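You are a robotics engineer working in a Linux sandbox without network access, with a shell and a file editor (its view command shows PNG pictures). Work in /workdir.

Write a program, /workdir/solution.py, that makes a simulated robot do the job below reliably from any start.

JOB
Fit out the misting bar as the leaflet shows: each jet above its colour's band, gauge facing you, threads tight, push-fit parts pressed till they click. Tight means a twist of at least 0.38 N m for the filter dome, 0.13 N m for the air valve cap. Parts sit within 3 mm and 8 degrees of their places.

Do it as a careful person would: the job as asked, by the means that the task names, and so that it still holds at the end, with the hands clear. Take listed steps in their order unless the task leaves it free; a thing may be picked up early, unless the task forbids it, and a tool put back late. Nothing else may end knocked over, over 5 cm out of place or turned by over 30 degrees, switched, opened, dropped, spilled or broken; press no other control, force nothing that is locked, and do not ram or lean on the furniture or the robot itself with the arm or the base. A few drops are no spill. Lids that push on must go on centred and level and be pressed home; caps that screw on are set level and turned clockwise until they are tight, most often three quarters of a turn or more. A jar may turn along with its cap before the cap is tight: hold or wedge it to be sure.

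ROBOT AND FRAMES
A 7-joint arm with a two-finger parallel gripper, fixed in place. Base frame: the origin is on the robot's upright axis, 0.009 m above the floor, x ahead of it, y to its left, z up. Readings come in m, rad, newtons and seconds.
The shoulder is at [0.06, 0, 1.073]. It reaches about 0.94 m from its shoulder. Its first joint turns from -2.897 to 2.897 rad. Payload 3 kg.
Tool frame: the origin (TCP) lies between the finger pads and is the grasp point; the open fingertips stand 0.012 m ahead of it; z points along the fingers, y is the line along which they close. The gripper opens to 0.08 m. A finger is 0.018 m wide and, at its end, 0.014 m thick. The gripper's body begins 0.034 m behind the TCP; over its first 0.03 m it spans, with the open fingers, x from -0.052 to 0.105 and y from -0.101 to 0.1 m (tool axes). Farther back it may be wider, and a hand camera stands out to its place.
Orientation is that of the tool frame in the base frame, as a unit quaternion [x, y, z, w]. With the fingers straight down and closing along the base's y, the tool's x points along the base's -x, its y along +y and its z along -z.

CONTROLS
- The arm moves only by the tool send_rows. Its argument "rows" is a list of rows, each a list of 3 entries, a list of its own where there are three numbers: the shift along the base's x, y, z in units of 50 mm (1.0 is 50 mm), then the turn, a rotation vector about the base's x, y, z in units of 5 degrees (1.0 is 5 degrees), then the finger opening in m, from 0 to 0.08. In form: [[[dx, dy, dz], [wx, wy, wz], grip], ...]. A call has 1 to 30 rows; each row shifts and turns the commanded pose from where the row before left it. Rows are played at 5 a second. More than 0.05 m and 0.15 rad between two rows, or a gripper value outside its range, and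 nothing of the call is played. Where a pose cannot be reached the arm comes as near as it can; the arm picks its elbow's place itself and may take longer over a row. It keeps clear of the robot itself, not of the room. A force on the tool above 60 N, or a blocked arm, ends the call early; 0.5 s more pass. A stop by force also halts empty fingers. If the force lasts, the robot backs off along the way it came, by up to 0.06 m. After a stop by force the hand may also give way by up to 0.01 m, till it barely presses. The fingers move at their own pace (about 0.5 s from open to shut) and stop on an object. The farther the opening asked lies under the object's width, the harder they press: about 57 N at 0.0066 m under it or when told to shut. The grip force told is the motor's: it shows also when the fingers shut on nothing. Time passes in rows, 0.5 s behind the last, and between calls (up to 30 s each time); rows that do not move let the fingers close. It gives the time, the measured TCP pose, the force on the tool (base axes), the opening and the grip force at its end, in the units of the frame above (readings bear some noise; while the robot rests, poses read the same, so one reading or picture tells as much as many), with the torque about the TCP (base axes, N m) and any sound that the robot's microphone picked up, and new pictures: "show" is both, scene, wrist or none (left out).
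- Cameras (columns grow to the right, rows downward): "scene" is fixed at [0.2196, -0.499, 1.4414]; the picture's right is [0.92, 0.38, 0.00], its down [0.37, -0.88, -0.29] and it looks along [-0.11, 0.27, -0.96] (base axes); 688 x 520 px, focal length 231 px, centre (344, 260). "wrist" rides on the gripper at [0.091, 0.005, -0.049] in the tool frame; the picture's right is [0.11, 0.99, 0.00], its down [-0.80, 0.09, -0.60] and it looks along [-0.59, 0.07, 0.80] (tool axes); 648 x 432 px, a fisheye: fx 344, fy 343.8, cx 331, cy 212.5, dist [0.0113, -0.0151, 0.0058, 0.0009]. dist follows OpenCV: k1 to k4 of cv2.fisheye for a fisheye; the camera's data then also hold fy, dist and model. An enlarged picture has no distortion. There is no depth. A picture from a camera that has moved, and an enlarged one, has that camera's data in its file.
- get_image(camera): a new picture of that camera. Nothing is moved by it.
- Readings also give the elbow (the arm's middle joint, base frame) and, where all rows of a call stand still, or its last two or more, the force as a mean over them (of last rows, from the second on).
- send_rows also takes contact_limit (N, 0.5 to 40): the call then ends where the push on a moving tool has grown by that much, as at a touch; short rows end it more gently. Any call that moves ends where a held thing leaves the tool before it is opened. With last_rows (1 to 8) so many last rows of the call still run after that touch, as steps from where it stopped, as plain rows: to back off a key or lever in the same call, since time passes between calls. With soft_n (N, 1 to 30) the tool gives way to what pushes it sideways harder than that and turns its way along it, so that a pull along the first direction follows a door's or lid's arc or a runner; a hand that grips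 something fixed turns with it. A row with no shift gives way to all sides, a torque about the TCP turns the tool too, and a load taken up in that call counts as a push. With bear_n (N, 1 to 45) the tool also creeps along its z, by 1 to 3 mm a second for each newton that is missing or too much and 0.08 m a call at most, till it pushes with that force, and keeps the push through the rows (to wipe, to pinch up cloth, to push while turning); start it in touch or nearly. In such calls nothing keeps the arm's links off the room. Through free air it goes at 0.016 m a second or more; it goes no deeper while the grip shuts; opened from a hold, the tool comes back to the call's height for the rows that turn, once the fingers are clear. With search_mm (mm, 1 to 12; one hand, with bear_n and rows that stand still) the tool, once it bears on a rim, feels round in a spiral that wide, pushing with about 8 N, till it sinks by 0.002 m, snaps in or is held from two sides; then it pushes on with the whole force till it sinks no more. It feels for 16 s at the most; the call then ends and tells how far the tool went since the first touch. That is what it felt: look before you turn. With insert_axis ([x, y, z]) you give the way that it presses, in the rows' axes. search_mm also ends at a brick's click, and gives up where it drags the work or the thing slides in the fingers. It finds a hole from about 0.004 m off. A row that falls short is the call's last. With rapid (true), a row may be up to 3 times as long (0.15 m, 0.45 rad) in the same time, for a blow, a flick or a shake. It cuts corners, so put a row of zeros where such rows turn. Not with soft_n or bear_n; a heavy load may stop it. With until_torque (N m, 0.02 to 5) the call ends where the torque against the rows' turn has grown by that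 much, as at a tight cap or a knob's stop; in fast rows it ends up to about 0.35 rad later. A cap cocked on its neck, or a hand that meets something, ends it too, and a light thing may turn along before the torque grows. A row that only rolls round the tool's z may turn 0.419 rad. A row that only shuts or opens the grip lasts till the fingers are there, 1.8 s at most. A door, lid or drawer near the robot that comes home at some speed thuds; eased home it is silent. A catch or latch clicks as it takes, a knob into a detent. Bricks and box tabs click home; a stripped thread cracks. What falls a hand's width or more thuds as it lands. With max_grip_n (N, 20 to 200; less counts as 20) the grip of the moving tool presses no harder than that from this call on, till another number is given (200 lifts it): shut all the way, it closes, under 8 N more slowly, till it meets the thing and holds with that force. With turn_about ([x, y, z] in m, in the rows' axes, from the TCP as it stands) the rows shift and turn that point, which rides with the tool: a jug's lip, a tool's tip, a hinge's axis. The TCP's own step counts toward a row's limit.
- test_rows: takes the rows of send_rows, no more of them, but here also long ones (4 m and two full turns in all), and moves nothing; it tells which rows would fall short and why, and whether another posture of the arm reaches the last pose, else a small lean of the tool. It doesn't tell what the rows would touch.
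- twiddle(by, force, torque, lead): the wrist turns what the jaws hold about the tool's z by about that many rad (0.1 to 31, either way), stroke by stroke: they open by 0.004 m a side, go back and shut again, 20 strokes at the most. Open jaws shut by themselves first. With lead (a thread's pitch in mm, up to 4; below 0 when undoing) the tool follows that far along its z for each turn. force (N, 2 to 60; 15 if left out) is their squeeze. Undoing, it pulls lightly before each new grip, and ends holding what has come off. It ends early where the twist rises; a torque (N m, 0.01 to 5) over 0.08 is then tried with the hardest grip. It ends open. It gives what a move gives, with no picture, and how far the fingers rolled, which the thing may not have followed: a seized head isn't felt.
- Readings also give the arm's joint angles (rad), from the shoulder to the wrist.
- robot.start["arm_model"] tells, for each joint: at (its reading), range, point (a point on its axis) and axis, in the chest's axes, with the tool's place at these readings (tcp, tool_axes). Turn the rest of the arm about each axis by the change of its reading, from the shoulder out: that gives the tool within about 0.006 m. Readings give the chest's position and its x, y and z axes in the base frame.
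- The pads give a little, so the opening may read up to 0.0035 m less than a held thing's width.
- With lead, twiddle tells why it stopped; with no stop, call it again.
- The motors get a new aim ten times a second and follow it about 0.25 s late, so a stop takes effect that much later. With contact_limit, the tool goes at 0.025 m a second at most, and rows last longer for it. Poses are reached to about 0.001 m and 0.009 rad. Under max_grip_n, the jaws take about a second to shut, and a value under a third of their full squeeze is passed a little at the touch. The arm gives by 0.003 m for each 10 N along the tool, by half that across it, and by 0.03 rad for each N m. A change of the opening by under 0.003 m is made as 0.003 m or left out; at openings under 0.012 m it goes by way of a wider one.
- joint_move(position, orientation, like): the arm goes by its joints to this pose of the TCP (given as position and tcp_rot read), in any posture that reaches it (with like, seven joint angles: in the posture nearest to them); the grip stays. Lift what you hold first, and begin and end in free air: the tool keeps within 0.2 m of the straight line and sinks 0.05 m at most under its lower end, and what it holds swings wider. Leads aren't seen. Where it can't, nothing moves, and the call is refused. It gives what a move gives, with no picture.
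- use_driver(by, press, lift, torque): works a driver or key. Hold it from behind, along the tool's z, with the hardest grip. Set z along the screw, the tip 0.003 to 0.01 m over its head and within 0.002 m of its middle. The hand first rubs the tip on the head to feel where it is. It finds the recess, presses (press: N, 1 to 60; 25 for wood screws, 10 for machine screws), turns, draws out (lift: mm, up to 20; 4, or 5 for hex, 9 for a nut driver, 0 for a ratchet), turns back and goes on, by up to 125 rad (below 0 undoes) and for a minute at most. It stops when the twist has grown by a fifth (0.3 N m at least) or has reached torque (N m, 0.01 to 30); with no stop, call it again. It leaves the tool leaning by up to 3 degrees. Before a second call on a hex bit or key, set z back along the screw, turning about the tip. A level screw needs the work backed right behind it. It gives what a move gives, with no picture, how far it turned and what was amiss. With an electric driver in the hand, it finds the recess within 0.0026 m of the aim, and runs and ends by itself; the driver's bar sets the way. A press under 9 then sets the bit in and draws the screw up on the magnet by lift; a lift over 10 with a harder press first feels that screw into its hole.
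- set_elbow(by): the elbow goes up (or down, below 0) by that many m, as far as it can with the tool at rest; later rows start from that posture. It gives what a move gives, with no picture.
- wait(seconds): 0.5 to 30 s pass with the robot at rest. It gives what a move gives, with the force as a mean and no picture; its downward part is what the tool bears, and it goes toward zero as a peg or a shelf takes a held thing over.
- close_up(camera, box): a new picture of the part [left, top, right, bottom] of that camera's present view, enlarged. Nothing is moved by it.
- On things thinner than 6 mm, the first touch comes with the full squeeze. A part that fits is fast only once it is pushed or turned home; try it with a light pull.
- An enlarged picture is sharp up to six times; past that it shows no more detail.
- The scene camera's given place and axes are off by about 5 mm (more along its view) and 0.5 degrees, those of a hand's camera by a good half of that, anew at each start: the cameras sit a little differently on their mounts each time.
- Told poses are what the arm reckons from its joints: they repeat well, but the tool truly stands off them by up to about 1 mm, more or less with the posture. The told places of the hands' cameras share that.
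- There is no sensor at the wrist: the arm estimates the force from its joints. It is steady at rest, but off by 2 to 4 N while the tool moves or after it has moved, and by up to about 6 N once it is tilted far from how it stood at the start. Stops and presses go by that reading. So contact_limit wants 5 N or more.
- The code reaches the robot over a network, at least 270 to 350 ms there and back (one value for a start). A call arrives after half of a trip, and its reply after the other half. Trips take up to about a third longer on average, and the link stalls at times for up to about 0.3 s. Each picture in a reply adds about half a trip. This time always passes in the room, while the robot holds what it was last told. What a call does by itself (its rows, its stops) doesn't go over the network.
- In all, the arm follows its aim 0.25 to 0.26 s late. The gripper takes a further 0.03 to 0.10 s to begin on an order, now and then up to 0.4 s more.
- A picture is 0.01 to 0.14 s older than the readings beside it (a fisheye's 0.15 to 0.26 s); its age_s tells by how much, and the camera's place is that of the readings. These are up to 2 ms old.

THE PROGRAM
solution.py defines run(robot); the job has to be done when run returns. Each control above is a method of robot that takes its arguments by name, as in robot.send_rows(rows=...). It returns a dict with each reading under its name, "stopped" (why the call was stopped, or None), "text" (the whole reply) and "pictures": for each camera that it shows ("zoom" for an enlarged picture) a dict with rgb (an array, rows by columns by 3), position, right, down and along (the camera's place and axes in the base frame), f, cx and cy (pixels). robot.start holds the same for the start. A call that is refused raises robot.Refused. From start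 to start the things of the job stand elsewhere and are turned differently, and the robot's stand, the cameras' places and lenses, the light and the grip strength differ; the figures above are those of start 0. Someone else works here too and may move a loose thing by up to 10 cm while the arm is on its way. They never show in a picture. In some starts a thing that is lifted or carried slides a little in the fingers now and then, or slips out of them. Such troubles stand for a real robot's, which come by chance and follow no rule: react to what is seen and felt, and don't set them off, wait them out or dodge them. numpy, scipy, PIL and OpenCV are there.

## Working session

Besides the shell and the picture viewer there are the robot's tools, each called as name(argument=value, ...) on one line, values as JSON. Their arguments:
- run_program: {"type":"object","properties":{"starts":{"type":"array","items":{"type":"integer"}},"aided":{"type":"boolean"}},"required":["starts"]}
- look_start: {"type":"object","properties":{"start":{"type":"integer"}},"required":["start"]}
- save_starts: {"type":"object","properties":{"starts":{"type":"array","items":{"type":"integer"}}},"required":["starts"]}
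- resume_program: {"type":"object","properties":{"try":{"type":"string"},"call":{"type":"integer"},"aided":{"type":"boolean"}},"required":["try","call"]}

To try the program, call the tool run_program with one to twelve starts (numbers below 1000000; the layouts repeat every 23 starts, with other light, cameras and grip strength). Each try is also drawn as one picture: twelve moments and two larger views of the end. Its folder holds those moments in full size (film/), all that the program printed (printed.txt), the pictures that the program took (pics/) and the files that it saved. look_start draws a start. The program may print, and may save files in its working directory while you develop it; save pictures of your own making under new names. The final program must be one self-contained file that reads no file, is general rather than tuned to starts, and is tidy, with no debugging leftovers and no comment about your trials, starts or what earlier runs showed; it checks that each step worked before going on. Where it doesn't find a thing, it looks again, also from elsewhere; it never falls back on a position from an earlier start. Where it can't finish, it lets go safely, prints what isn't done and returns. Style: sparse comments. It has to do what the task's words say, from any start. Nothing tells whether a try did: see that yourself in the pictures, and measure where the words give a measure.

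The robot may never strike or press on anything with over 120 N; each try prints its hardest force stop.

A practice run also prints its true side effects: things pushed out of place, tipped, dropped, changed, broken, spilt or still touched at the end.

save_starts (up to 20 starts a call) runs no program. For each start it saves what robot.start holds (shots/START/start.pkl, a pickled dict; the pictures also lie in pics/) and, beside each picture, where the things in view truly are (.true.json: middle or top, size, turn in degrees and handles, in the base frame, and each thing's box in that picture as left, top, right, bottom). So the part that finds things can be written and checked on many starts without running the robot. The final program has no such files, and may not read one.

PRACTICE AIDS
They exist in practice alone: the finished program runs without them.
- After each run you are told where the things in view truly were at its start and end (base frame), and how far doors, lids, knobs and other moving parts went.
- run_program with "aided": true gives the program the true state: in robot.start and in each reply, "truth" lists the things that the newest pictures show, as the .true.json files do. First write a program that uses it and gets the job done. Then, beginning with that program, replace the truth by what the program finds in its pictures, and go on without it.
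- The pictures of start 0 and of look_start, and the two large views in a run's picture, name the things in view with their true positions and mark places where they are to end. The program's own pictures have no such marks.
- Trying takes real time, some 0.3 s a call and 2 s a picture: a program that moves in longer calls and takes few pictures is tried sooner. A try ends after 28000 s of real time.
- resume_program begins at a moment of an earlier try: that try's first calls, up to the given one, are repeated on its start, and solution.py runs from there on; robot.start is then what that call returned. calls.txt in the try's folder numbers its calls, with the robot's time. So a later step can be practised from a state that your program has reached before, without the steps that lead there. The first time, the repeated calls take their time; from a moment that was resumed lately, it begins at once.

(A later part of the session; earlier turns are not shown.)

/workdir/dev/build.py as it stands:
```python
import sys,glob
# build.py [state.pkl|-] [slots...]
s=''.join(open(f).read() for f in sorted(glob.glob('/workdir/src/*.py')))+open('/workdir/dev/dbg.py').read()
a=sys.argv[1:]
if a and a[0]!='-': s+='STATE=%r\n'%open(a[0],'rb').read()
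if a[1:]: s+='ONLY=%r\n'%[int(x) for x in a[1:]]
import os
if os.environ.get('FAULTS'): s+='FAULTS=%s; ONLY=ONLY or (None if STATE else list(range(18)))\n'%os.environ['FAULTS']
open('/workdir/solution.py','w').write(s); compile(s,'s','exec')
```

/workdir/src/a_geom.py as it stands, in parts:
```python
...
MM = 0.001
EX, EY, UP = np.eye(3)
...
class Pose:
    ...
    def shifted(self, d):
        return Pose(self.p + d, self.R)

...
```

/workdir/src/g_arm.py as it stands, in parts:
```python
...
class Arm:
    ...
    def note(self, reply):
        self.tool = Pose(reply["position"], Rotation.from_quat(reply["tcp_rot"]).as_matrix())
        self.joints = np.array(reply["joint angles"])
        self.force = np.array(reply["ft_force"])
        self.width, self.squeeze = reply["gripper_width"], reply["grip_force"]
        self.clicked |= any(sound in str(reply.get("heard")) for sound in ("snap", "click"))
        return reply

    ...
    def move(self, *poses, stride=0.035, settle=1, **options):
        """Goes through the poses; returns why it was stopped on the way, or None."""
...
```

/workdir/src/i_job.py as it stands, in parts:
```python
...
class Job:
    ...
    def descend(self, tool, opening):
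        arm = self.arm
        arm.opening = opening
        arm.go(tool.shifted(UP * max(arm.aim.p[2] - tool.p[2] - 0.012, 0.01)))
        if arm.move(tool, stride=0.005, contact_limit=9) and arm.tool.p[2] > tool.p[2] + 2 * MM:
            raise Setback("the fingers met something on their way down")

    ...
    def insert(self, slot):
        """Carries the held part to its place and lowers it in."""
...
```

```bash
cd /workdir; ls runs | tail -30; grep -l "pop" runs/*/log.txt | head -30; grep -h "pop" runs/*/log.txt | head -40; cat dev/dbg.py
```

```text
053_start117
054_start138
054_start139
054_start144
054_start145
054_start146
054_start151
054_start153
054_start155
054_start156
054_start157
054_start158
054_start159
055_start144
056_start144
057_start144
058_start117
059_start161
059_start162
059_start167
059_start168
059_start169
059_start174
059_start176
059_start178
059_start179
059_start180
059_start181
059_start182
060_start182
runs/044_start67/log.txt
runs/049_start97/log.txt
runs/052_start119/log.txt
runs/059_start167/log.txt
  #524 send 5 {'contact_limit': 8} t1207 [ 61.2   1.  155.6] F [-0. -0.  1.] w18.2 g37.2 TOUCH snap, pop 
  #294 send 6 {'contact_limit': 40} t758 [-70.3   0.8 133.4] F [-0.  2.  2.] w0.0 g38.8 stopped in row 6: the held thing left the tool pop 
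  #328 send 6 {'contact_limit': 40} t823 [-70.5   1.2 132.6] F [-0.  2. -1.] w23.7 g50.0  pop 
  #638 send 5 {'contact_limit': 8} t1409 [122.6   1.7 154.3] F [-1.  0.  2.] w18.3 g34.3 TOUCH snap, pop 
  #394 send 5 {'contact_limit': 8} t970 [121.3   2.8 154.6] F [ 0.  0. -2.] w18.1 g37.5 TOUCH snap, pop 


# ---- dev layer
import pickle, time, traceback
np.set_printoptions(precision=2,suppress=True,linewidth=200)
LOG=open('log.txt','w'); NP=[0]; J=[None]; VIEW=[None]
def L(*a): print(*a,file=LOG,flush=True)
def dumpv(v):
    d=dict(v.__dict__); d['cache']={}
    for k in('told','cam','tool'): d[k]=None if d[k] is None else (d[k].p,d[k].R)
    d['rgb']=None
    return d
def loc(p): return (J[0].bench.bar.local(p)*1e3).round(1) if J[0] and J[0].bench else p
def pos(po): return None if po is None else '%s tilt %.1f az %.0f'%(loc(po.p),np.degrees(angle(po.axis,UP)),np.degrees(azimuth(po.axis@J[0].bench.bar.R)))
def draw(view,items,name):
    im=np.clip(255*(view.rgb/255.)**0.7,0,255).astype(np.uint8).copy()
    for sh,po in items:
        if po is None: continue
        m=Match(view,sh,po,0.001)
        if m.count:
            for (u,v),s in zip(m.uv,m.support()): cv2.circle(im,(int(u*16),int(v*16)),24,(0,255,0) if s>.5 else (255,0,255),-1,cv2.LINE_AA,4)
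    cv2.imwrite('d%03d_%s.jpg'%(NP[0],name.replace(' ','_')),im[...,::-1])
KNOWN='time|position|tcp_rot|ft_force|mean force|torque|gripper_width|grip_force|joint angles|elbow|chest position|chest axes|fingers rolled|strokes|stops so far|stopped|text|pictures|heard'.split('|')
class Spy:
    def __init__(s,r): s.r=r; s.start=r.start; s.Refused=r.Refused
    def __getattr__(s,n):
        def f(**k):
            r=getattr(s.r,n)(**k); NP[0]+=1
            if 'position' in r and n not in('close_up','get_image'):
                R=J[0].bench.bar.R if J[0] and J[0].bench else np.eye(3)
                L('  #%d'%NP[0],n[:4],len(k.get('rows',())),{a:b for a,b in k.items() if a!='rows'} or '','t%.0f'%r['time'],loc(r['position']),'F',(np.array(r['ft_force'])@R).round(0),'w%.1f g%.1f'%(r['gripper_width']*1e3,r['grip_force']),('TOUCH' if 'as was asked' in (r['stopped'] or '') else (r['stopped'] or '').split(';')[0]),r.get('heard',''),r.get('fingers rolled',''))
                X={a:b for a,b in r.items() if a not in KNOWN and a[:8] not in('joints a','stopped ')}
                if X or n=='set_elbow': L('   extra',X,'q',np.array(r['joint angles']))
            return r
        return f
def wrapm(cls,name,post=None,pre=None):
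    old=getattr(cls,name)
    def new(s,*a,**k):
        c=pre(s,*a,**k) if pre else None
        try: r=old(s,*a,**k)
        except Setback as e:
            if not getattr(e,'told',0): L('SETBACK',name,e); e.told=1
            if post and name in('sight','check_hold'): post(s,c,None,*a,**k)
            raise
        if post: post(s,c,r,*a,**k)
        return r
    setattr(cls,name,new)
def keepview(s,c,r,*a): VIEW[0]=r; pickle.dump(dumpv(r),open('v%03d.pkl'%NP[0],'wb'))
wrapm(Arm,'close_up',keepview)
def p_sight(s,c,r,part,slot=None,view=None):
    pose=slot.seat if slot else c
    sc,po=s.bench.score; L(' %s#%d'%('seat' if slot else 'sight',NP[0]),part.name,'%.2f'%sc,pos(po),'moved',None if po is None else loc(po.p)-loc(pose.p)); draw(VIEW[0],[(part.shape,po)],'see_'+part.name)
wrapm(Job,'sight',p_sight,lambda s,part,*a,**k:part.pose)
def p_dial(s,c,r,*a): L(' dial',np.array(s.__dict__.pop('marks',())))
wrapm(Bench,'find_dial',p_dial)
def p_hold(s,c,r):
    part,c,n=c
    if n==NP[0]: return
    g=UP*HANDLING[part.kind].grip*MM; po=s.arm.tool*s.hold
    L(' hold#%d'%NP[0],part.name,'%.2f'%s.bench.likeness(VIEW[0],part,po,())[0],'d',(s.hold(g)-c(g))*1e3,'rot',np.degrees(rotvec(s.hold.R@c.R.T)),'grip',s.hold(g)*1e3); draw(VIEW[0],[(part.shape,po)],'hold_'+part.name)
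wrapm(Job,'check_hold',p_hold,lambda s:(s.held,s.hold,NP[0]))
def p_mouth(s,c,r,slot):
    L(' mouth#%d'%NP[0],r@s.bench.bar.R*1e3,'q',s.arm.joints); draw(VIEW[0],[(slot.host[0],slot.host[1].shifted(r))],'mouth_'+slot.name)
wrapm(Job,'sight_mouth',p_mouth)
wrapm(Job,'lower',lambda s,c,r,low,h:L(' lowered#%d: calls %d tool-lowest'%(NP[0],NP[0]-c),loc(s.arm.tool.p)-loc(low.p),'allowed %.1f'%((h-low.p[2])*1e3),'lean %.0f'%np.degrees(angle(low.axis,-UP))),lambda s,*a:NP[0])
P2=lambda p:p and (p.p,p.R)
def save(s,part,slot):
    B=s.bench; Lf=B.leaflet
    L('== #%d'%NP[0],'slot',s.slots.index(slot),part.name,pos(part.pose))
    pickle.dump(dict(bar=P2(B.bar),sc=B.mm/MM,mount=s.arm.mount,white=B.white,bands=B.bands,parts=[(P2(p.pose),p.fitted,p.hue) for p in B.parts],rack=P2(B.rack),board=P2(B.board),peg=P2(B.sites.get('peg')),leaf=Lf and (P2(Lf[0]),Lf[1]),wood=B.wood,front=B.front,slot=s.slots.index(slot)),open('s%03d.pkl'%NP[0],'wb'))
wrapm(Job,'advance',None,save)
def p_fill(s,c,r,slot):
    L('FILLED' if r else 'FAILED',slot.name)
    if not r: print('FAILED',slot.name)
wrapm(Job,'fill',p_fill)
wrapm(Job,'__init__',None,lambda s,r:J.__setitem__(0,s))
def restore(d):
    P=lambda p:p and Pose(*p)
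    ca,rb=Bench.__dict__['colour_at'],Bench.read_bands; Bench.colour_at=staticmethod(lambda s:d['white']); Bench.read_bands=lambda s,v:d['bands']
    B=Bench(P(d['bar']),d['sc'],[]); Bench.colour_at,Bench.read_bands=ca,rb
    for p,(q,f,h) in zip(B.parts,d['parts']): p.pose,p.fitted,p.hue=P(q),f,h
    B.rack,B.board,B.wood,B.front=P(d['rack']),P(d['board']),d['wood'],d['front']; B.leaflet=d['leaf'] and (P(d['leaf'][0]),d['leaf'][1])
    if d['peg']: B.sites['peg']=P(d['peg'])
    return B
_run=run; STATE=None; ONLY=None; FAULTS=0; RNG=[None]
_go=Arm.go
def go(s,*poses,stride=0.035):
    part=J[0].held
    if FAULTS and part and len(poses)>4 and not hasattr(part,'dropped'):
        RNG[0]=RNG[0] or np.random.default_rng(int(abs(s.rest).sum()*1e6+J[0].bench.white.sum()*100))
        if RNG[0].random()<FAULTS:
            part.dropped=1; W=s.waypoints(poses,stride); i=RNG[0].integers(min(3,len(W)-4),min(len(W)-3,12)); keep=s.opening
            rows=[]; W=[s.aim]+W[:i+4]
            for k,(a,b) in enumerate(zip(W,W[1:])): rows.append([((b.p-a.p)/.05).tolist(),(np.degrees(rotvec(b.R@a.R.T))/5).tolist(),keep if k<i else min(s.width+.008,.08)])
            if rows[:-20]:
                for k in range(0,len(rows)-20,30): s.robot.send_rows(rows=rows[:-20][k:k+30])
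            r=s.note(s.robot.send_rows(rows=rows[-20:])); s.aim=s.tool; s.move(s.aim); s.slipped_at=W[min(i+2,len(W)-1)].p
            L('DROPPED #%d'%NP[0],part.name,loc(s.slipped_at)); j=int(np.argmin([norm(p.p-s.tool.p) for p in poses])); poses=poses[j:]
    return _go(s,*poses,stride=stride)
Arm.go=go
def run(robot):
    robot=Spy(robot)
    try:
        if STATE is None and ONLY is None: return _run(robot)
        job=Job(robot)
        if FAULTS: globals()['print']=lambda *a,**k: __import__('builtins').print(*a,**k) if k or str(a[0])[:6] in('FAILED','Traceb') or len(str(a[0]))>200 else None
        if STATE is None: job.find_bar(); job.survey(); first=0
        else:
            d=pickle.loads(STATE); job.bench=restore(d); job.arm.mount=d['mount']; job.slots=job.bench.slots(); first=d['slot']
        for i in ONLY or range(first,18):
            if not job.fill(job.slots[i]): break
    except Exception: traceback.print_exc(file=LOG); LOG.flush(); print(traceback.format_exc()[-600:])
```

```bash
cd /workdir; cat dev/ln.sh dev/lg.sh dev/ev.sh; sh dev/ln.sh 059_start167 385 405
```

```text
# ln.sh run from to : log lines between calls
awk -v a=$2 -v b=$3 'match($0,/#[0-9]+/){n=substr($0,RSTART+1,RLENGTH-1)+0} n>=a&&n<=b' /workdir/runs/$1/log.txt | sed -E "s/ send [0-9]+//; s/'//g; s/contact_limit: /c/; s/max_grip_n: /g/; s/ t[0-9]+ / /; s/\. / /g; s/\.\]/]/g; s/ +/ /g; s/SETBACK/SB/; s/the //g" | cut -c1-150
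# lg.sh run : short event log
grep -E "^==|DROPPED|SETBACK|FAILED|left the|thud|Error" /workdir/runs/$1/log.txt | sed -E 's/ \{[^}]*\}//; s/ +/ /g; s/SETBACK/SB/; s/the //g' | cut -c1-${2:-110}
# ev.sh run from to : perception events
sh /workdir/dev/ln.sh $1 ${2:-0} ${3:-9999} | grep -E "hold|lowered|sight|seat|==|SB|extra|snap|FAIL|Error" | cut -c1-${4:-125}
 #385 [424.4 -87.8 43.6] F [ 0 1 -1] w35.9 g0.1 
 #386 {c9} [425 -86.4 20.2] F [ 0 1 -1] w35.9 g0.1 
 #387 {g40} [425 -86.4 20.3] F [ 0 1 -1] w18.1 g36.8 
 #388 {c40} [425.6 -86.3 44.1] F [ 0 0 -1] w18.1 g37.0 
 #389 [160.1 -10.8 174.4] F [-0 0 -2] w18.1 g37.3 
 #390 [122.7 -0.8 163.1] F [-1 2 -1] w18.1 g37.0 
 hold#391 spreader 0.96 d [ 0.48 -0.07 0.95] rot [-0.08 0.02 0 ] grip [ 0.48 -0.07 3.03]
 mouth#392 [-0.01 0.34 0.16] q [ 1.29 0.49 -0.48 1.93 0.3 0.79 -0.11]
 #393 [121 1.4 160.3] F [-1 1 -1] w18.1 g37.3 
 #394 {c8} [121.3 2.8 154.6] F [ 0 0 -2] w18.1 g37.5 TOUCH snap, pop 
 #395 [122 2.2 152.6] F [-0 1 -2] w18.1 g37.0 
 #396 [122 2.2 152.6] F [-0 1 -2] w18.1 g37.3 
 #397 {c10} [122 2.3 149.8] F [-1 2 1] w18.1 g37.0 
 lowered#397: calls 4 tool-lowest [0.8 1.5 0.9] allowed 3.0 lean 0
 #398 [122 2.2 149.9] F [-1 2 -1] w18.1 g37.0 
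 #399 {g200} [122 2.3 150 ] F [-1 1 -2] w27.9 g0.1 
 #400 [121.7 2 194.5] F [ 0 0 -0] w27.9 g0.1 
 seat#401 spreader 0.80 [121.5 -0 130.2] tilt 0.2 az 73 moved [0.1 0 1.4]
FILLED spreader
== #401 slot 17 spreader [-257.7 -169.7 -0.3] tilt 0.9 az -171
 #402 [-258.8 -170.3 56.9] F [-2 0 -0] w44.9 g0.1 
 sight#403 spreader 0.85 [-256.9 -169 0.1] tilt 0.3 az 116 moved [0.8 0.7 0.4]
 #404 [-256.2 -169.3 45.3] F [-1 2 -2] w35.9 g0.0 
 #405 {c9} [-257 -168.8 19.5] F [ 1 -0 -2] w35.9 g0.1 
```

```bash
cd /workdir; sh dev/ln.sh 044_start67 520 535; echo; sh dev/ln.sh 052_start119 634 648; echo; ls runs/059_start167 | grep -v -E "^[dvs][0-9]" ; grep -n "^ *39[3-8]" runs/059_start167/calls.txt | cut -c1-300
```

```text
 #520 [ 62.1 0.3 164.1] F [-1 -1 1] w18.2 g37.4 
 hold#521 spreader 0.97 d [0.75 0.08 0.97] rot [-0.41 -0.16 0 ] grip [0.75 0.08 3.21]
 mouth#522 [-0.18 0.1 -0.15] q [ 0.86 0.77 -0.04 1.35 0.03 1.02 -0.14]
 #523 [ 61 1.2 161.5] F [-2 -1 1] w18.2 g36.7 
 #524 {c8} [ 61.2 1 155.6] F [-0 -0 1] w18.2 g37.2 TOUCH snap, pop 
 #525 [ 61.2 1.8 153.8] F [-2 -2 2] w18.2 g37.1 
 #526 [ 61.2 1.8 153.8] F [-2 -2 2] w18.2 g37.0 
 #527 {c10} [ 61 1.6 150.9] F [-2 -1 2] w18.2 g36.6 
 lowered#527: calls 4 tool-lowest [0 0.7 0.8] allowed 3.0 lean 0
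 #528 [ 61 1.6 150.9] F [-2 -1 2] w18.2 g36.6 
 #529 {g200} [ 61 1.6 150.9] F [-2 0 1] w28.2 g0.1 
 #530 [ 60.4 2.2 195.9] F [-1 -1 0] w28.2 g0.1 
 seat#531 spreader 0.86 [ 61.5 0 131.7] tilt 0.3 az 107 moved [0.2 0 1.5]
FILLED spreader
== #531 slot 16 spreader [-234.6 -33.4 -0.8] tilt 0.3 az 157
 #532 [-234.9 -32.8 56.4] F [-1 -1 1] w45.4 g0.0 
 sight#533 spreader 0.89 [-234.6 -33.4 -0.6] tilt 0.4 az 160 moved [0 0 0.2]
 #534 [-235 -33.3 44.7] F [-1 -1 1] w35.2 g0.0 
 #535 {c9} [-235.2 -33 18.7] F [-0 -1 0] w35.2 g0.0 

 #634 [122.8 0.2 163.4] F [-0 -0 3] w18.3 g34.0 
 hold#635 spreader 0.93 d [0.44 0.01 0.78] rot [-0.22 -0.07 0.21] grip [0.44 0.01 2.93]
 mouth#636 [-0.01 0.11 -0.27] q [ 0.72 0.64 -0.43 1.65 0.32 0.92 -0.14]
 #637 [122.7 0.2 160.4] F [-0 1 3] w18.3 g34.7 
 #638 {c8} [122.6 1.7 154.3] F [-1 0 2] w18.3 g34.3 TOUCH snap, pop 
 #639 [122.6 1.7 152.1] F [-1 -0 2] w18.3 g34.1 
 #640 [122.6 1.7 152.2] F [-1 -1 2] w18.3 g33.9 
 #641 {c10} [122.5 2.1 150.1] F [-2 -1 4] w18.3 g34.3 
 lowered#641: calls 4 tool-lowest [0.5 1.6 1.1] allowed 3.0 lean 0
 #642 [122.5 2.1 150.1] F [-1 -1 4] w18.3 g34.4 
 #643 {g200} [122.5 2.1 150.1] F [-2 -0 3] w28.1 g0.1 
 #644 [123 1.5 195.6] F [-0 -1 2] w28.1 g0.1 
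 seat#645 spreader 0.81 [122.1 -0.1 130.3] tilt 0.2 az 73 moved [ 0.2 -0.1 0.9]
FILLED spreader
== #645 slot 17 spreader [-283.3 -19.9 -0.1] tilt 0.4 az -100
 #646 [-283.9 -19.4 56.8] F [-1 -0 2] w45.1 g0.0 
 sight#647 spreader 0.87 [-283.2 -20.2 -0.2] tilt 0.5 az 132 moved [ 0.1 -0.3 -0.1]
 #648 [-283.2 -19.9 45.3] F [-2 -1 2] w35.3 g0.1 

calls.txt
film
film.png
log.txt
pics
printed.txt
solution.py
393:393 968.4 s send_rows
394:394 970.2 s send_rows
395:395 971.5 s send_rows
396:396 972.8 s send_rows
397:397 974.3 s send_rows
398:398 975.6 s send_rows
```

```bash
cd /workdir; grep -h -E "snap|click" runs/059_start*/log.txt runs/052_start*/log.txt | sed -E 's/.*\] w/w/' | awk '{w=substr($1,2); printf "%d %s %s %s\n", w+0.5, $3,$4,$5}' | sort | uniq -c | sort -k2 -n
```

```text
      3 13 snap  
      1 14 TOUCH snap 
     40 14 snap  
     67 15 snap  
     41 16 snap  
     24 17 snap  
      2 18 TOUCH snap, pop
     27 18 snap  
     21 19 snap  
     10 20 snap  
     28 21 snap  
      5 22 snap  
      5 23 snap  
      2 24 snap  
```

```bash
cd /workdir; grep -n -B4 -A4 "force" runs/059_start168/log.txt | cut -c1-200 | head -60; grep -c "a force" runs/05[29]_start*/log.txt
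```

```text
122-  #128 send 7  t283 [259.   -0.1 138.9] F [-1. -0. -1.] w51.7 g0.0   
123-  #129 send 3  t285 [259.2   0.2 127.6] F [-1.  1. -0.] w51.7 g0.0   
124-  #130 send 9 {'contact_limit': 9} t287 [259.1   0.   89. ] F [-2.  0. -0.] w51.7 g0.1   
125-  #131 send 2 {'max_grip_n': 40} t289 [259.4   0.1  89.2] F [-2.  0. -0.] w37.2 g44.4   
126:  #132 twid 0 {'by': 20, 'force': 35, 'lead': 2.5, 'torque': 0.35} t361 [258.9   0.9  84.4] F [-1. -0.  2.] w57.4 g0.0 the twist at the wrist rose to the torque asked for  14.853
127-  #133 send 2 {'max_grip_n': 200} t363 [258.8   0.9  84.4] F [-1. -0.  2.] w67.3 g0.1   
128-  #134 send 6  t365 [258.8   0.4 129.5] F [-1. -0.  0.] w67.3 g0.0   
129- seat#135 cap 0.98 [259.4   0.   68.5] tilt 0.5 az -99 moved [-0.1  0.   0.8]
130-FILLED cap
--
148-  #150 send 14  t405 [-134.4    1.5  160.8] F [-2. -1. -1.] w65.7 g0.1   
149-  #151 send 3  t406 [-133.8    0.8  148.9] F [ 0. -1. -1.] w65.7 g0.0   
150-  #152 send 9 {'contact_limit': 9} t409 [-134.2    1.9  110.4] F [-1. -1. -0.] w65.7 g0.1   
151-  #153 send 2 {'max_grip_n': 200} t411 [-135.2    1.1  110. ] F [-6.  3.  0.] w49.0 g44.4   
152:  #154 twid 0 {'by': 20, 'force': 35, 'lead': 2.5, 'torque': 0.8} t473 [-134.5    0.   104.6] F [-1. -1. -0.] w73.9 g0.0 the twist at the wrist rose to the torque asked for  13.579
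153-  #155 send 2 {'max_grip_n': 200} t474 [-134.5    0.   104.6] F [-1. -1. -0.] w80.0 g0.0   
154-  #156 send 6  t476 [-135.    -0.4  149.5] F [-1. -0.  1.] w80.0 g0.1   
155- seat#157 dome 0.93 [-134.5    0.1   61.8] tilt 0.2 az -92 moved [ 0.2  0.1 -0.1]
156-FILLED dome
--
332-  #306 set_ 0 {'by': 0.3} t800 [ 279.1 -200.    53.1] F [-1.  1. -1.] w46.7 g0.2   
333-   extra {'out of reach, approached as far as the arm can': 'row 1'} q [ 1.13  0.54 -0.33  2.15  0.29  0.63 -0.24]
334- sight#307 orange jet 0.98 [ 265.7 -186.5    8.4] tilt 89.7 az -26 moved [-0.5  0.8  2.7]
335-  #308 send 4  t804 [ 278.8 -199.4   41.9] F [-1.  0. -1.] w46.7 g0.1   
336:  #309 send 7 {'contact_limit': 9} t806 [ 278.1 -199.1   13.2] F [-1. -2.  1.] w46.7 g0.0 stopped in row 7: the force on the tool passed its limit at 60 N (the readings are from after the stop)  
337-  #310 send 2 {'max_grip_n': 20} t808 [ 278.1 -199.    12.9] F [-1. -1.  0.] w29.8 g17.0   
338-  #311 send 6 {'contact_limit': 40} t810 [ 277.6 -198.8   37.2] F [-0. -0. -1.] w29.8 g16.9   
339-  #312 send 12  t814 [ 358.1 -235.3   31.8] F [-2. -0.  1.] w29.8 g17.1   
340- hold#313 orange jet 0.98 d [-0.24  0.04  0.86] rot [0.11 0.   0.75] grip [-5.73 -1.04  4.53]
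runs/052_start115/log.txt:0
runs/052_start117/log.txt:0
runs/052_start118/log.txt:0
runs/052_start119/log.txt:0
runs/052_start120/log.txt:0
runs/052_start124/log.txt:0
runs/052_start125/log.txt:0
runs/052_start126/log.txt:0
runs/052_start127/log.txt:0
runs/052_start129/log.txt:0
runs/052_start131/log.txt:0
runs/052_start137/log.txt:0
runs/059_start161/log.txt:0
runs/059_start162/log.txt:0
runs/059_start167/log.txt:0
runs/059_start168/log.txt:0
runs/059_start169/log.txt:0
runs/059_start174/log.txt:0
runs/059_start176/log.txt:0
runs/059_start178/log.txt:0
runs/059_start179/log.txt:0
runs/059_start180/log.txt:0
runs/059_start181/log.txt:0
runs/059_start182/log.txt:0
```

```bash
cd /workdir; cat src/h_plan.py
```

```text
# ---------------------------------------------------------------- planning

SNUG, ROOMY, WIDE = 2, 6, 14
MOST_LEAN = np.radians(54)
FULL_REACH = 0.94
RODS = ("riser", "cartridge")
FINGER_PLAY = {SNUG: 3.5 * MM, ROOMY: 8 * MM, WIDE: 8 * MM}
NUDGES = [turn(v) for v in np.random.default_rng(0).uniform(-1, 1, (20, 3)) * (0.07, 0.07, 0.13)]


@lru_cache(maxsize=256)
def hand_points(opening, first_box=0):
    """Points on the hand (opening in mm), with a margin round all but the fingers."""
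    points = []
    for i, (low, high) in list(enumerate(hand_boxes(opening * MM)))[first_box:]:
        margin, step = (0, 3.5 * MM) if i < 6 else (3 * MM, 8 * MM) if i < 12 else (3 * MM, 14 * MM)
        low, high = low - margin, high + margin
        grid = np.stack(np.meshgrid(*[np.linspace(a, b, int((b - a) / step) + 2) for a, b in zip(low, high)]), -1)
        points.append(grid[(np.isclose(grid, low) | np.isclose(grid, high)).any(-1)])
    return np.concatenate(points)


class Relief:
    """The heights of things over the bench, in cells of a millimetre, widened by each of the margins."""
    CORNER, SIZE = np.array([-0.65, -0.5, 0]), (1000, 1400)
    BALL = unit(np.random.default_rng(0).normal(size=(400, 3)))

    def __init__(self, bench, solids):
        self.frame = bench.bar * Pose(self.CORNER)
        heights = np.zeros(self.SIZE, np.float32)
        for frame, (low, high) in bench.slabs():
            corners = [low, [high[0], low[1], 0], high, [low[0], high[1], 0]]
            cv2.fillConvexPoly(heights, np.int32(self.cells(frame(corners))[::-1]).T.copy(), high[2])
        points = np.concatenate([pose(shape.skin) for shape, pose in solids] + [bench.leaflet_face(2 * MM)])
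        np.maximum.at(heights, self.cells(points), np.float32(points[:, 2] - bench.level))
        self.maps = {0: heights}
        for margin in range(1, WIDE + 1):
            heights = cv2.dilate(heights, cv2.getStructuringElement((cv2.MORPH_CROSS, cv2.MORPH_RECT)[margin % 2], (3, 3)))
            if margin in (SNUG, ROOMY, WIDE):
                self.maps[margin] = heights

    def cells(self, points):
        x, y, _ = np.round(self.frame.local(points) / MM).astype(int).T
        return np.clip(y, 0, self.SIZE[0] - 1), np.clip(x, 0, self.SIZE[1] - 1)

    def lift(self, points, margin):
        """How far the points must rise to be clear; below 0, the room left under them."""
        return float((self.maps[margin][self.cells(points)] + self.frame.p[2] - points[:, 2]).max())

    def hand_lift(self, tool, opening, margin, tips=True):
        return self.lift(tool(hand_points(round(opening / MM), 0 if tips else 2)), margin)

    def arm_lift(self, pivots, axes):
        wrist, elbow = pivots[5], pivots[3]
        middles = [wrist + side * axes[5] + share * (elbow - wrist) for side in (-0.005, 0.04, 0.08) for share in (0, 0.25, 0.5)]
        return self.lift(np.concatenate([middle + 0.056 * self.BALL for middle in middles]), ROOMY)


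# A way to grip: the hand's rotation, the height on the part in mm, whether the part can be fitted from that hold,
# and by what share of the jaws' spare travel the hand stands aside, so that one finger sweeps the part in.
Way = namedtuple("Way", "cost R height proper aside", defaults=[0])
Grasp = namedtuple("Grasp", "cost tool hold opening width force")


class Planner:
    """Chooses how to take a part and how to set it down, among the given solids."""

    def __init__(self, arm, bench, solids):
        self.arm, self.bench, self.relief = arm, bench, Relief(bench, solids)

    def reaches(self, tool):
        q = self.arm.solve(tool)
        return q is not None and self.relief.arm_lift(*self.arm.forward(q)[1:]) < 0

    def comes_down_to(self, tool):
        return self.reaches(tool) and self.arm.solve(tool.shifted(UP * 0.1)) is not None

    def strain(self, tool):
        """Prefers the fingers upright or leaning outward, with the camera on the arm's side."""
        roll, tilt = self.arm.split(tool)
        return 0.12 * abs(roll) + 0.6 * abs(tilt[0]) + max(tilt[1], -0.3 * tilt[1])

    def ways(self, part, pose):
        axis, pitches = pose.axis, np.radians([0, -8, 8, -16, 16, -24, 24, -31, 31, -35, -40, -45, 45])
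        length = part.shape.height / self.bench.mm
        height = 0.3 * length if axis[2] < -0.7 else HANDLING[part.kind].grip
        if abs(axis[2]) > 0.7:
            lean = swing(UP * np.sign(axis[2]), axis)
            count = 4 if part.kind == "gauge" else 24
            first = azimuth(pose.R[:, 0] if part.kind == "gauge" else self.bench.bar.R[:, 0])
            ways = [Way(abs(pitch), lean @ hand_down(first + k * 2 * np.pi / count, pitch), height, True)
                    for k in range(count) for pitch in pitches]
            return ways + [way._replace(cost=-0.5, proper=False) for way in ways if part.kind == "ring" and way.cost == 0]
        makeshift = {"dome": [], "cartridge": [0.5], "riser": [0.5, 0.3, 0.7, 0.9]}.get(part.kind, [height / length])
        ways = []
        for k, pitch, roll in product(range(24), pitches, (0, -0.15, 0.15, -0.33, 0.33, -0.5, 0.5)):
            yaw, square = k * np.pi / 12, k % 12 == 0
            R = turn((axis if square else heading(azimuth(axis) + yaw)) * roll) @ hand_down(azimuth(axis) + yaw, pitch)
            if square and (roll == 0 or part.kind != "gauge"):
                ways.append(Way(2.5 * abs(roll), R, height, True))
                ways += [Way(0.5 + 2.5 * abs(roll), R, share * length, False) for share in makeshift]
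            elif abs(roll) < 0.2:
                cost = 0.5 + abs(np.sin(2 * yaw)) + (part.kind != "jet") * abs(np.sin(yaw)) + 4 * abs(roll)
                ways += [Way(cost + 0.2 * i, R, share * length, False) for i, share in enumerate(makeshift)]
        return ways

    def grasp(self, part, pose, way, margins):
        """The grasp made that way, shifted a little if that makes room for it, or None."""
        handling, mm, (cost, R, height, proper, aside) = HANDLING[part.kind], self.bench.mm, way
        by_faces = part.kind == "gauge" and abs(R[:, 1] @ pose.R[:, 1]) > 0.7
        by_wall = part.kind == "ring" and not proper
        grip, lying = pose(UP * (height + 8 * by_faces) * mm), abs(pose.axis[2]) <= 0.7
        clearance = (-0.8 if by_wall else 0.2 if part.kind == "jet" else 1.2) * MM
        if self.relief.hand_lift(Pose(grip + R[:, 1] * 0.02 * aside, R), 2 * part.shape.radius, margins[-1]) > 0.03:
            return None
        stretches = (6.5 * MM, 0) if norm(grip - self.arm.shoulder) > FULL_REACH - 0.02 else (0,)
        shifts = [EY * RING_WALL * mm, -EY * RING_WALL * mm] if by_wall else [0 * EX, 5.5 * MM * EX, -5.5 * MM * EX]
        for margin, stretch, shift in product(margins, stretches, shifts):
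            tool = Pose(grip - heading(self.arm.bearing(grip)) * stretch - R @ (shift + UP * PAD_NOTCH[2]), R)
            x, y, z = tool.local(pose(part.shape.points)).T
            y = y[(np.abs(x) < 0.011) & (z < 0.011) & (np.abs(y) < (0.012 if by_wall else 1))]
            width = np.ptp(y)
            opening = min(width + 2 * FINGER_PLAY[margin], 0.08)
            sweep = aside * (0.08 - opening) / 2
            opening += 2 * abs(sweep)
            if not proper:
                tool = tool.shifted(R[:, 1] * (y.min() + width / 2 + sweep))
            stroke = np.linspace(opening, width + 0.01 * (part.kind == "ring"), 4 if aside else 2)
            lift = max(max(self.relief.hand_lift(tool, w, margin) for w in stroke) + clearance, 0)
            tool = tool.shifted(UP * lift)
            hold, pinched = (tool.inv() * pose).shifted(EY * sweep), tool.local(grip) + EY * sweep
            x, y, z = pinched - UP * PAD_NOTCH[2]
            points = hold(part.shape.points)
            in_palm = any(((points > low - 2 * MM) & (points < high + 2 * MM)).all(1).any() for low, high in hand_boxes(0)[6:11])
            down = unit(-R[2] * [1, 0, 1])
            shallow = lying * max(6 * MM + pinched @ down - np.abs(down) @ FINGERTIP, 0)
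            if (abs(x) > 6 * MM or z > (9 if by_wall else handling.leeway) * MM or width > 0.072 or in_palm
                    or (proper and shallow > MM)):
                continue
            failures = sum(norm(old.p - tool.p) < 0.01 and norm(old.R - R) < 0.3 for old in part.shunned)
            cost += 30 * lift + 100 * abs(shift[0]) + 300 * shallow + (margin == SNUG) + failures
            if proper or part.kind in RODS:  # the jaws square and centre it as they shut
                hold = hold.turned(swing(hold.axis, hold.axis * [1, 0, 1]), pinched).shifted(-EY * y)
                width = min(width, 2 * part.shape.radius)
            return Grasp(cost, tool, hold, opening, width, handling.force if proper else 20)
        return None

    def grasps(self, part, pose, margins=(ROOMY, SNUG), toll=lambda way: 0):
        """The grasps that the arm can make, the best first; toll adds to their cost."""
        middle = pose(part.shape.middle)
        ways = self.ways(part, pose)
        if part.cornered and abs(pose(part.shape.points)[:, 2].min() - self.bench.support(middle)) < 5 * MM and part.kind != "ring":
            ways += [Way(way.cost + abs(aside), way.R, way.height, False, aside) for way in ways for aside in (-1, -0.5, 0.5, 1)]
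        ways = [way._replace(cost=cost) for way in ways if (cost := way.cost + toll(way)) < np.inf]
        if part.cornered and pose is part.pose:
            ways += [way._replace(cost=way.cost + 0.5, R=nudge @ way.R) for way in ways if not way.aside for nudge in NUDGES]
        queue = [(way.cost + self.strain(Pose(middle, way.R)), i, way) for i, way in enumerate(ways)]
        heapify(queue)
        while queue:
            cost, i, choice = heappop(queue)
            if isinstance(choice, Grasp):
                if self.comes_down_to(choice.tool):
                    yield choice
            elif grasp := self.grasp(part, pose, choice._replace(cost=cost), margins):
                heappush(queue, (grasp.cost, i, grasp))

    def ease(self, part):
        return next((grasp.cost for grasp in self.grasps(part, part.pose)), np.inf)

    def seating(self, slot, hold, width):
        """The best turn of the held part on its seat, as its pose there, or None."""
        def cost(yaw, margin):
            off_face = 0.3 * abs(yaw) + 5 * (yaw != 0)
            return self.strain(seats[yaw] * hold.inv()) + 0.5 * (margin == SNUG) + off_face * (slot.kind == "gauge")

        seats = {yaw: Pose(slot.seat.p, turn(UP * yaw) @ slot.seat.R) for yaw in np.arange(-12, 12) * np.pi / 12}
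        drop = {"float": slot.depth / 2, "ring": slot.depth}.get(slot.kind, 0)
        for yaw, margin in sorted(product(seats, (ROOMY, SNUG)), key=lambda way: cost(*way)):
            tool = seats[yaw] * hold.inv()
            hover = tool.shifted(UP * 0.05 + heading(self.arm.bearing(tool.p)) * 0.004)
            if (self.relief.hand_lift(tool, min(width + 0.012, 0.08), margin, tips=False) < drop
                    and self.reaches(tool) and self.reaches(hover)):
                return seats[yaw]
        return None

    def direct(self, part, pose, slot, margins=(ROOMY, SNUG)):
        """A grasp with which the part can go straight onto its seat, or None."""
        def toll(way):
            lean = angle(-way.R[:, 2], pose.axis) if way.proper or part.kind == "ring" else np.inf
            return lean if lean < MOST_LEAN else np.inf

        def turn_left(grasp):
            seat = self.seating(slot, grasp.hold, grasp.width)
            return round(angle(seat.R[:, 1], slot.seat.R[:, 1]), 1) if seat else np.inf

        grasps, failed = self.grasps(part, pose, margins, toll), []
        if part.kind == "gauge" and pose.axis[2] > 0.7:
            grasps = sorted(islice(grasps, 16), key=turn_left)
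        for grasp in grasps:
            if all(angle(grasp.hold.axis, axis) > 0.05 for axis in failed):
                if self.seating(slot, grasp.hold, grasp.width):
                    return grasp
                failed.append(grasp.hold.axis)
        return None

    def free_spots(self, part, near):
        """Bare places on the bench, the roomy and near ones first."""
        bench, relief = self.bench, self.relief
        room = cv2.distanceTransform(np.uint8(relief.maps[SNUG] < MM), cv2.DIST_L2, 5) * MM
        spots = bench.bar([[x, y, 0] for x in np.arange(-0.36, 0.48, 0.015) for y in np.arange(bench.front + 0.06, 0, 0.015)])
        room = room[relief.cells(spots)]
        cost = (np.linalg.norm(spots - near, axis=1) - 6 * np.minimum(room, part.shape.reach + 0.04)
                + 2 * np.maximum(np.abs(np.linalg.norm((spots - self.arm.shoulder)[:, :2], axis=1) - 0.6) - 0.08, 0))
        chosen = []
        for i in np.argsort(cost):
            if room[i] > part.shape.reach + 0.008 and all(norm(spots[i] - spot) > 0.04 for spot in chosen):
                chosen.append(spots[i])
        return chosen[:16]

    def rests(self, part, tool, hold, width, away=0):
        """Poses in which the part, held like that, can be let go on the bench. One that is upside down is tipped over."""
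        pose = tool * hold
        axis = pose.axis
        flip = axis[2] < -0.7 and tool.axis[2] > -0.8
        pitch, fall = (-0.07 if part.kind == "cap" else -0.4, 0.03) if flip else (LYING_PITCH.get(part.kind, 0), 0)
        if part.kind == "ring" or (abs(axis[2]) > 0.7 and not flip and part.kind not in ("riser", "jet", "gauge")):
            axes = [UP * np.sign(axis[2])]
        else:
            sides = [azimuth(axis)] if abs(axis[2]) <= 0.7 else [azimuth(tool.R[:, 0]) + half for half in (0, np.pi)]
            axes = [unit(heading(side) + UP * pitch) for side in sides]
        turns = [swing(axis, new) @ pose.R for new in axes]
        if abs(axes[0][2]) < 0.7 and part.kind != "gauge":  # a lying part may be rolled till the fingers are level
            turns = [min((R @ turn(UP * roll) for roll in np.arange(-10, 11) * 0.06),
                         key=lambda R: abs((R @ hold.R.T)[2, 1]) + 0.2 * (R @ hold.R.T)[2, 2]) for R in turns]
        turns = [turn(UP * k * np.pi / 6) @ R for R in turns for k in range(12)]
        turns = [R for R in turns if part.kind != "gauge" or abs(R[2, 1]) > 0.9]
        for spot in self.free_spots(part, pose.p + away):
            rests = [Pose(spot - (R @ part.shape.middle) * [1, 1, 0] - UP * (part.shape.points @ R[2]).min(), R) for R in turns]
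            for rest in sorted(rests, key=lambda rest: self.strain(rest * hold.inv())):
                lift = self.relief.hand_lift(rest * hold.inv(), min(width + 0.012, 0.08), ROOMY) - 2 * MM
                if lift < fall:
                    yield rest.shifted(UP * max(lift, 0))

    def way_out(self, part, hold):
        """Where to be rid of the held part: as it would rest if that can be done, else just as it hangs."""
        arm = self.arm
        pose = arm.tool * hold
        for rest in islice(self.rests(part, arm.tool, hold, arm.width), 60):
            if self.comes_down_to(rest * hold.inv()):
                return rest
        points = np.concatenate([hand_points(round(max(arm.width, 0) / MM) + 10), hold(part.shape.points)])
        tools = [Pose(spot, hand_down(arm.bearing(spot))) for spot in self.free_spots(part, pose.p)]
        return min((tool.shifted(UP * self.relief.lift(tool(points), ROOMY)) for tool in tools), key=lambda tool: round(tool.p[2], 3)) * hold

    def detour(self, part, slot, later=None, away=0):
        """A grasp, and a pose to set the part down in, if possible one from which it is easy to fit; or None."""
        later, flip, fallback = later or self, part.pose.axis[2] < -0.7, None
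        grasps = self.grasps(part, part.pose, toll=lambda way: 4 * (flip and way.R[2, 2] <= -0.8))
        for grasp, margin in ((grasp, margin) for grasp in islice(grasps, 5) for margin in (WIDE, SNUG)):
            for rest in islice(self.rests(part, grasp.tool, grasp.hold, grasp.width, away), 80):
                if self.comes_down_to(rest * grasp.hold.inv()):
                    askew = (rest.turned(turn(UP * yaw), rest(part.shape.middle)) for yaw in (-0.2, 0.2, 0))
                    if flip or all(later.direct(part, pose, slot, (margin,)) for pose in askew):
                        return grasp, rest
                    fallback = fallback or (grasp, rest)
        return fallback

    def drag(self, part):
        """For a part that can't be gripped: a pose and opening with a fingertip on top of it and a shift to more room, or None."""
        relief, pose = self.relief, part.pose
        points, middle = pose(part.shape.points), pose(part.shape.middle)
        if points[:, 2].max() > self.bench.level + 0.036:
            return None
        floor = self.bench.support(middle)
        room = cv2.distanceTransform(np.uint8(relief.maps[SNUG] < floor - self.bench.level + 4 * MM), cv2.DIST_L2, 5) * MM

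        def snags(shift):
            return np.sum(relief.maps[0][relief.cells(points + shift)] + self.bench.level > points[:, 2] + 2 * MM)

        def gain(shift):
            before, after = np.minimum(room[relief.cells(np.array([middle, middle + shift]))], 0.045)
            rolling = norm(np.cross(shift, pose.axis)) * (abs(pose.axis[2]) < 0.7 and part.kind != "gauge" and not part.cornered)
            return after - before - 0.1 * norm(shift) - 2 * max(rolling - 0.01, 0)

        lengths = [0.008, 0.013, 0.02, 0.03, 0.045] + [0.07, 0.1, 0.14] * part.cornered
        shifts = [self.bench.bar.R @ heading(k * np.pi / 12) * length for k in range(24) for length in lengths]
        top = np.array([*middle[:2], points[:, 2].max()])
        hands, leans = [], [(0, 0)] + [lean for a in (0.15, -0.15, 0.3, -0.3, 0.5, -0.5) for lean in ((a, 0), (0, a))]
        for k, (pitch, roll), gap in product(range(24), leans, (0, 80)):
            R = hand_down(k * np.pi / 12, pitch) @ turn(EX * roll)
            tips = product([7 * np.sign(pitch)] if pitch else (0, 4, -4, 7, -7), [11 * np.sign(roll)] if roll else (0, 7, -7))
            hands += [(Pose(top - R @ [x, y + np.sign(y) * gap / 2, 12] * MM, R), gap * MM) for x, y in tips if y or not gap]
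        hands.sort(key=lambda hand: self.strain(hand[0]) + 100 * norm((hand[0].p - top)[:2]) + 5 * norm(hand[0].axis[:2]))
        hands = list(islice((hand for hand in hands if relief.hand_lift(*hand, SNUG) < -2 * MM and self.reaches(hand[0])), 80))
        for shift in sorted(shifts, key=gain, reverse=True):
            if (gain(shift) > 2 * MM and self.bench.support(middle + shift + unit(shift) * 4 * MM) == floor
                    and max(snags(shift * u) for u in (0.25, 0.5, 0.75, 1)) <= snags(0) + 2):
                for tool, opening in hands:
                    if (all(relief.hand_lift(tool.shifted(shift * u), opening, SNUG) < -2 * MM for u in (0.25, 0.5, 0.75, 1))
                            and self.reaches(tool.shifted(shift))):
                        return tool, opening, shift
        return None

    def next_move(self, part, slot):
        grasp = self.direct(part, part.pose, slot)
        return (grasp, None) if grasp else self.detour(part, slot)
```

```bash
cd /workdir; python - <<'E'
import sys; sys.path.insert(0,'/workdir/dev'); from ed import sub
sub('g_arm.py',('''        self.clicked |= any(sound in str(reply.get("heard")) for sound in ("snap", "click"))
''','''        for sound in re.findall("snap|click|pop", str(reply.get("heard"))):
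            self.clicked = sound != "pop"
'''))
sub('i_job.py',('''        if arm.move(tool, stride=0.005, contact_limit=9) and arm.tool.p[2] > tool.p[2] + 2 * MM:
''','''        slowing = [tool.shifted(UP * height * MM) for height in (4, 2, 1, 0)]
        if arm.move(*slowing, stride=0.005, contact_limit=9) and arm.tool.p[2] > tool.p[2] + 2 * MM:
'''))
E
head -20 src/a_geom.py; cat dev/t6.py
```

```text
"""Fits out the misting bar: finds each part with the hand camera, stands it upright and seats it."""
from collections import namedtuple
from functools import cached_property, lru_cache
from heapq import heapify, heappop, heappush
from itertools import islice, permutations, product

import cv2
import numpy as np
from scipy.optimize import least_squares
from scipy.spatial.transform import Rotation

MM = 0.001
EX, EY, UP = np.eye(3)


# ---------------------------------------------------------------- geometry

def unit(v):
    v = np.asarray(v, float)
    return v / (np.linalg.norm(v, axis=-1, keepdims=True) + 1e-12)
from lib import *
class Dry(Job):
    def __init__(s,A,B): s.arm,s.bench,s.slots,s.out,s.held=A,B,B.slots(),[],None
    def take(s,part,choose):
        plan=choose(s.planner(part))
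        if not plan: s.out.append('NONE:%s%s'%(part.name,(s.bench.bar.local(part.pose(part.shape.middle))*1e3).round())); raise Setback('')
        g,rest=plan; s.p=part
        if g.cost>2.2 or (rest and (g.cost>1 or s.cur.name!=part.name)): s.out.append('%s%s:%s%.1f%s'%('' if s.cur.name==part.name else '@%d'%s.slots.index(s.cur),part.kind[:3],'D' if rest else '',g.cost,''))
        return rest
    def inspect(s,*a): pass
    def tour(s,*a): raise Setback("")
    def set_down(s,rest): s.p.pose=rest
    def drag(s,part):
        plan=s.planner(part).drag(part)
        if plan: s.out.append('DRAG@%d%s%s'%(s.slots.index(s.cur),part.name,(plan[2]@s.bench.bar.R*1e3).round())); part.pose=part.pose.shifted(plan[2])
        return bool(plan)
    def attempt(s,f):
        try: f()
        except Setback: pass
    def advance(s,part,slot):
        if part.pose:
            if s.planner(part).ease(part)==np.inf:
                try: return s.make_room(part)
                except Setback: pass
            try: rest=s.take(part,lambda P:P.next_move(part,slot))
            except Setback: rest=None
            if rest: return s.set_down(rest)
        part.pose,part.fitted=slot.seat,True
def one(s):
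    B,A,V=bench(s); t=time.time(); J=Dry(A,B)
    for slot in J.slots: J.cur=slot; J.fill(slot)
    print(s,'%.0fs'%(time.time()-t),' '.join(J.out),flush=True)
if __name__=='__main__':
    from multiprocessing import Pool
    cv2.setNumThreads(0)
    Pool(2).map(one,[int(a) for a in sys.argv[1:]] or range(23),1)
```

```bash
cd /workdir; sed -i '2i import re' src/a_geom.py; cd dev; time python t6.py 2>&1 | cut -c1-170; cd ..; python dev/build.py -; python -c "import ast;ast.parse(open('/workdir/solution.py').read())"
```

```text
0 18s @0jet:D1.3 @0jet:D3.5
1 20s gau:D2.5 jet:D1.1
3 26s @0spr:D0.0 jet:D1.6
2 45s DRAG@0spreader[ -3. -13.   0.] @0spr:D0.8 jet:D1.2 jet:D1.9
4 19s @0jet:D1.4
5 19s @0jet:D2.0 @6spr:D0.8
6 19s @0jet:D3.0
8 32s @0jet:D2.7 jet:D1.5
9 14s jet:3.4 jet:3.0
7 62s DRAG@0red jet[-4. -7.  0.] @0jet:D4.1 jet:D1.6 jet:D2.3
10 15s @0jet:D2.5
12 13s dom:2.6
11 18s @0spr:D0.4
14 18s @0jet:D1.7 dom:2.6 jet:2.7 jet:2.9
13 29s @0spr:D0.6 DRAG@0blue jet[ 10. -17.   0.] @0jet:D1.5
16 21s 
15 48s @0cap:D1.6 @0spr:D0.5 jet:D3.0 jet:D1.6
17 31s @0dom:D0.7 @0gau:D1.9 @0jet:D2.9 jet:D1.4
18 16s gau:D2.0 jet:2.8
19 18s dom:D1.1 jet:2.8
20 39s jet:D1.3 jet:D1.7
21 29s DRAG@0spreader[-32. -32.   0.] @0jet:D3.0 dom:D1.4 gau:D1.1 jet:3.0 jet:D1.1
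22 60s DRAG@0blue jet[-43.  12.   0.] @7jet:D1.1 jet:D2.4 jet:D2.7
real	5m45.282s
user	10m31.515s
sys	0m7.236s
```

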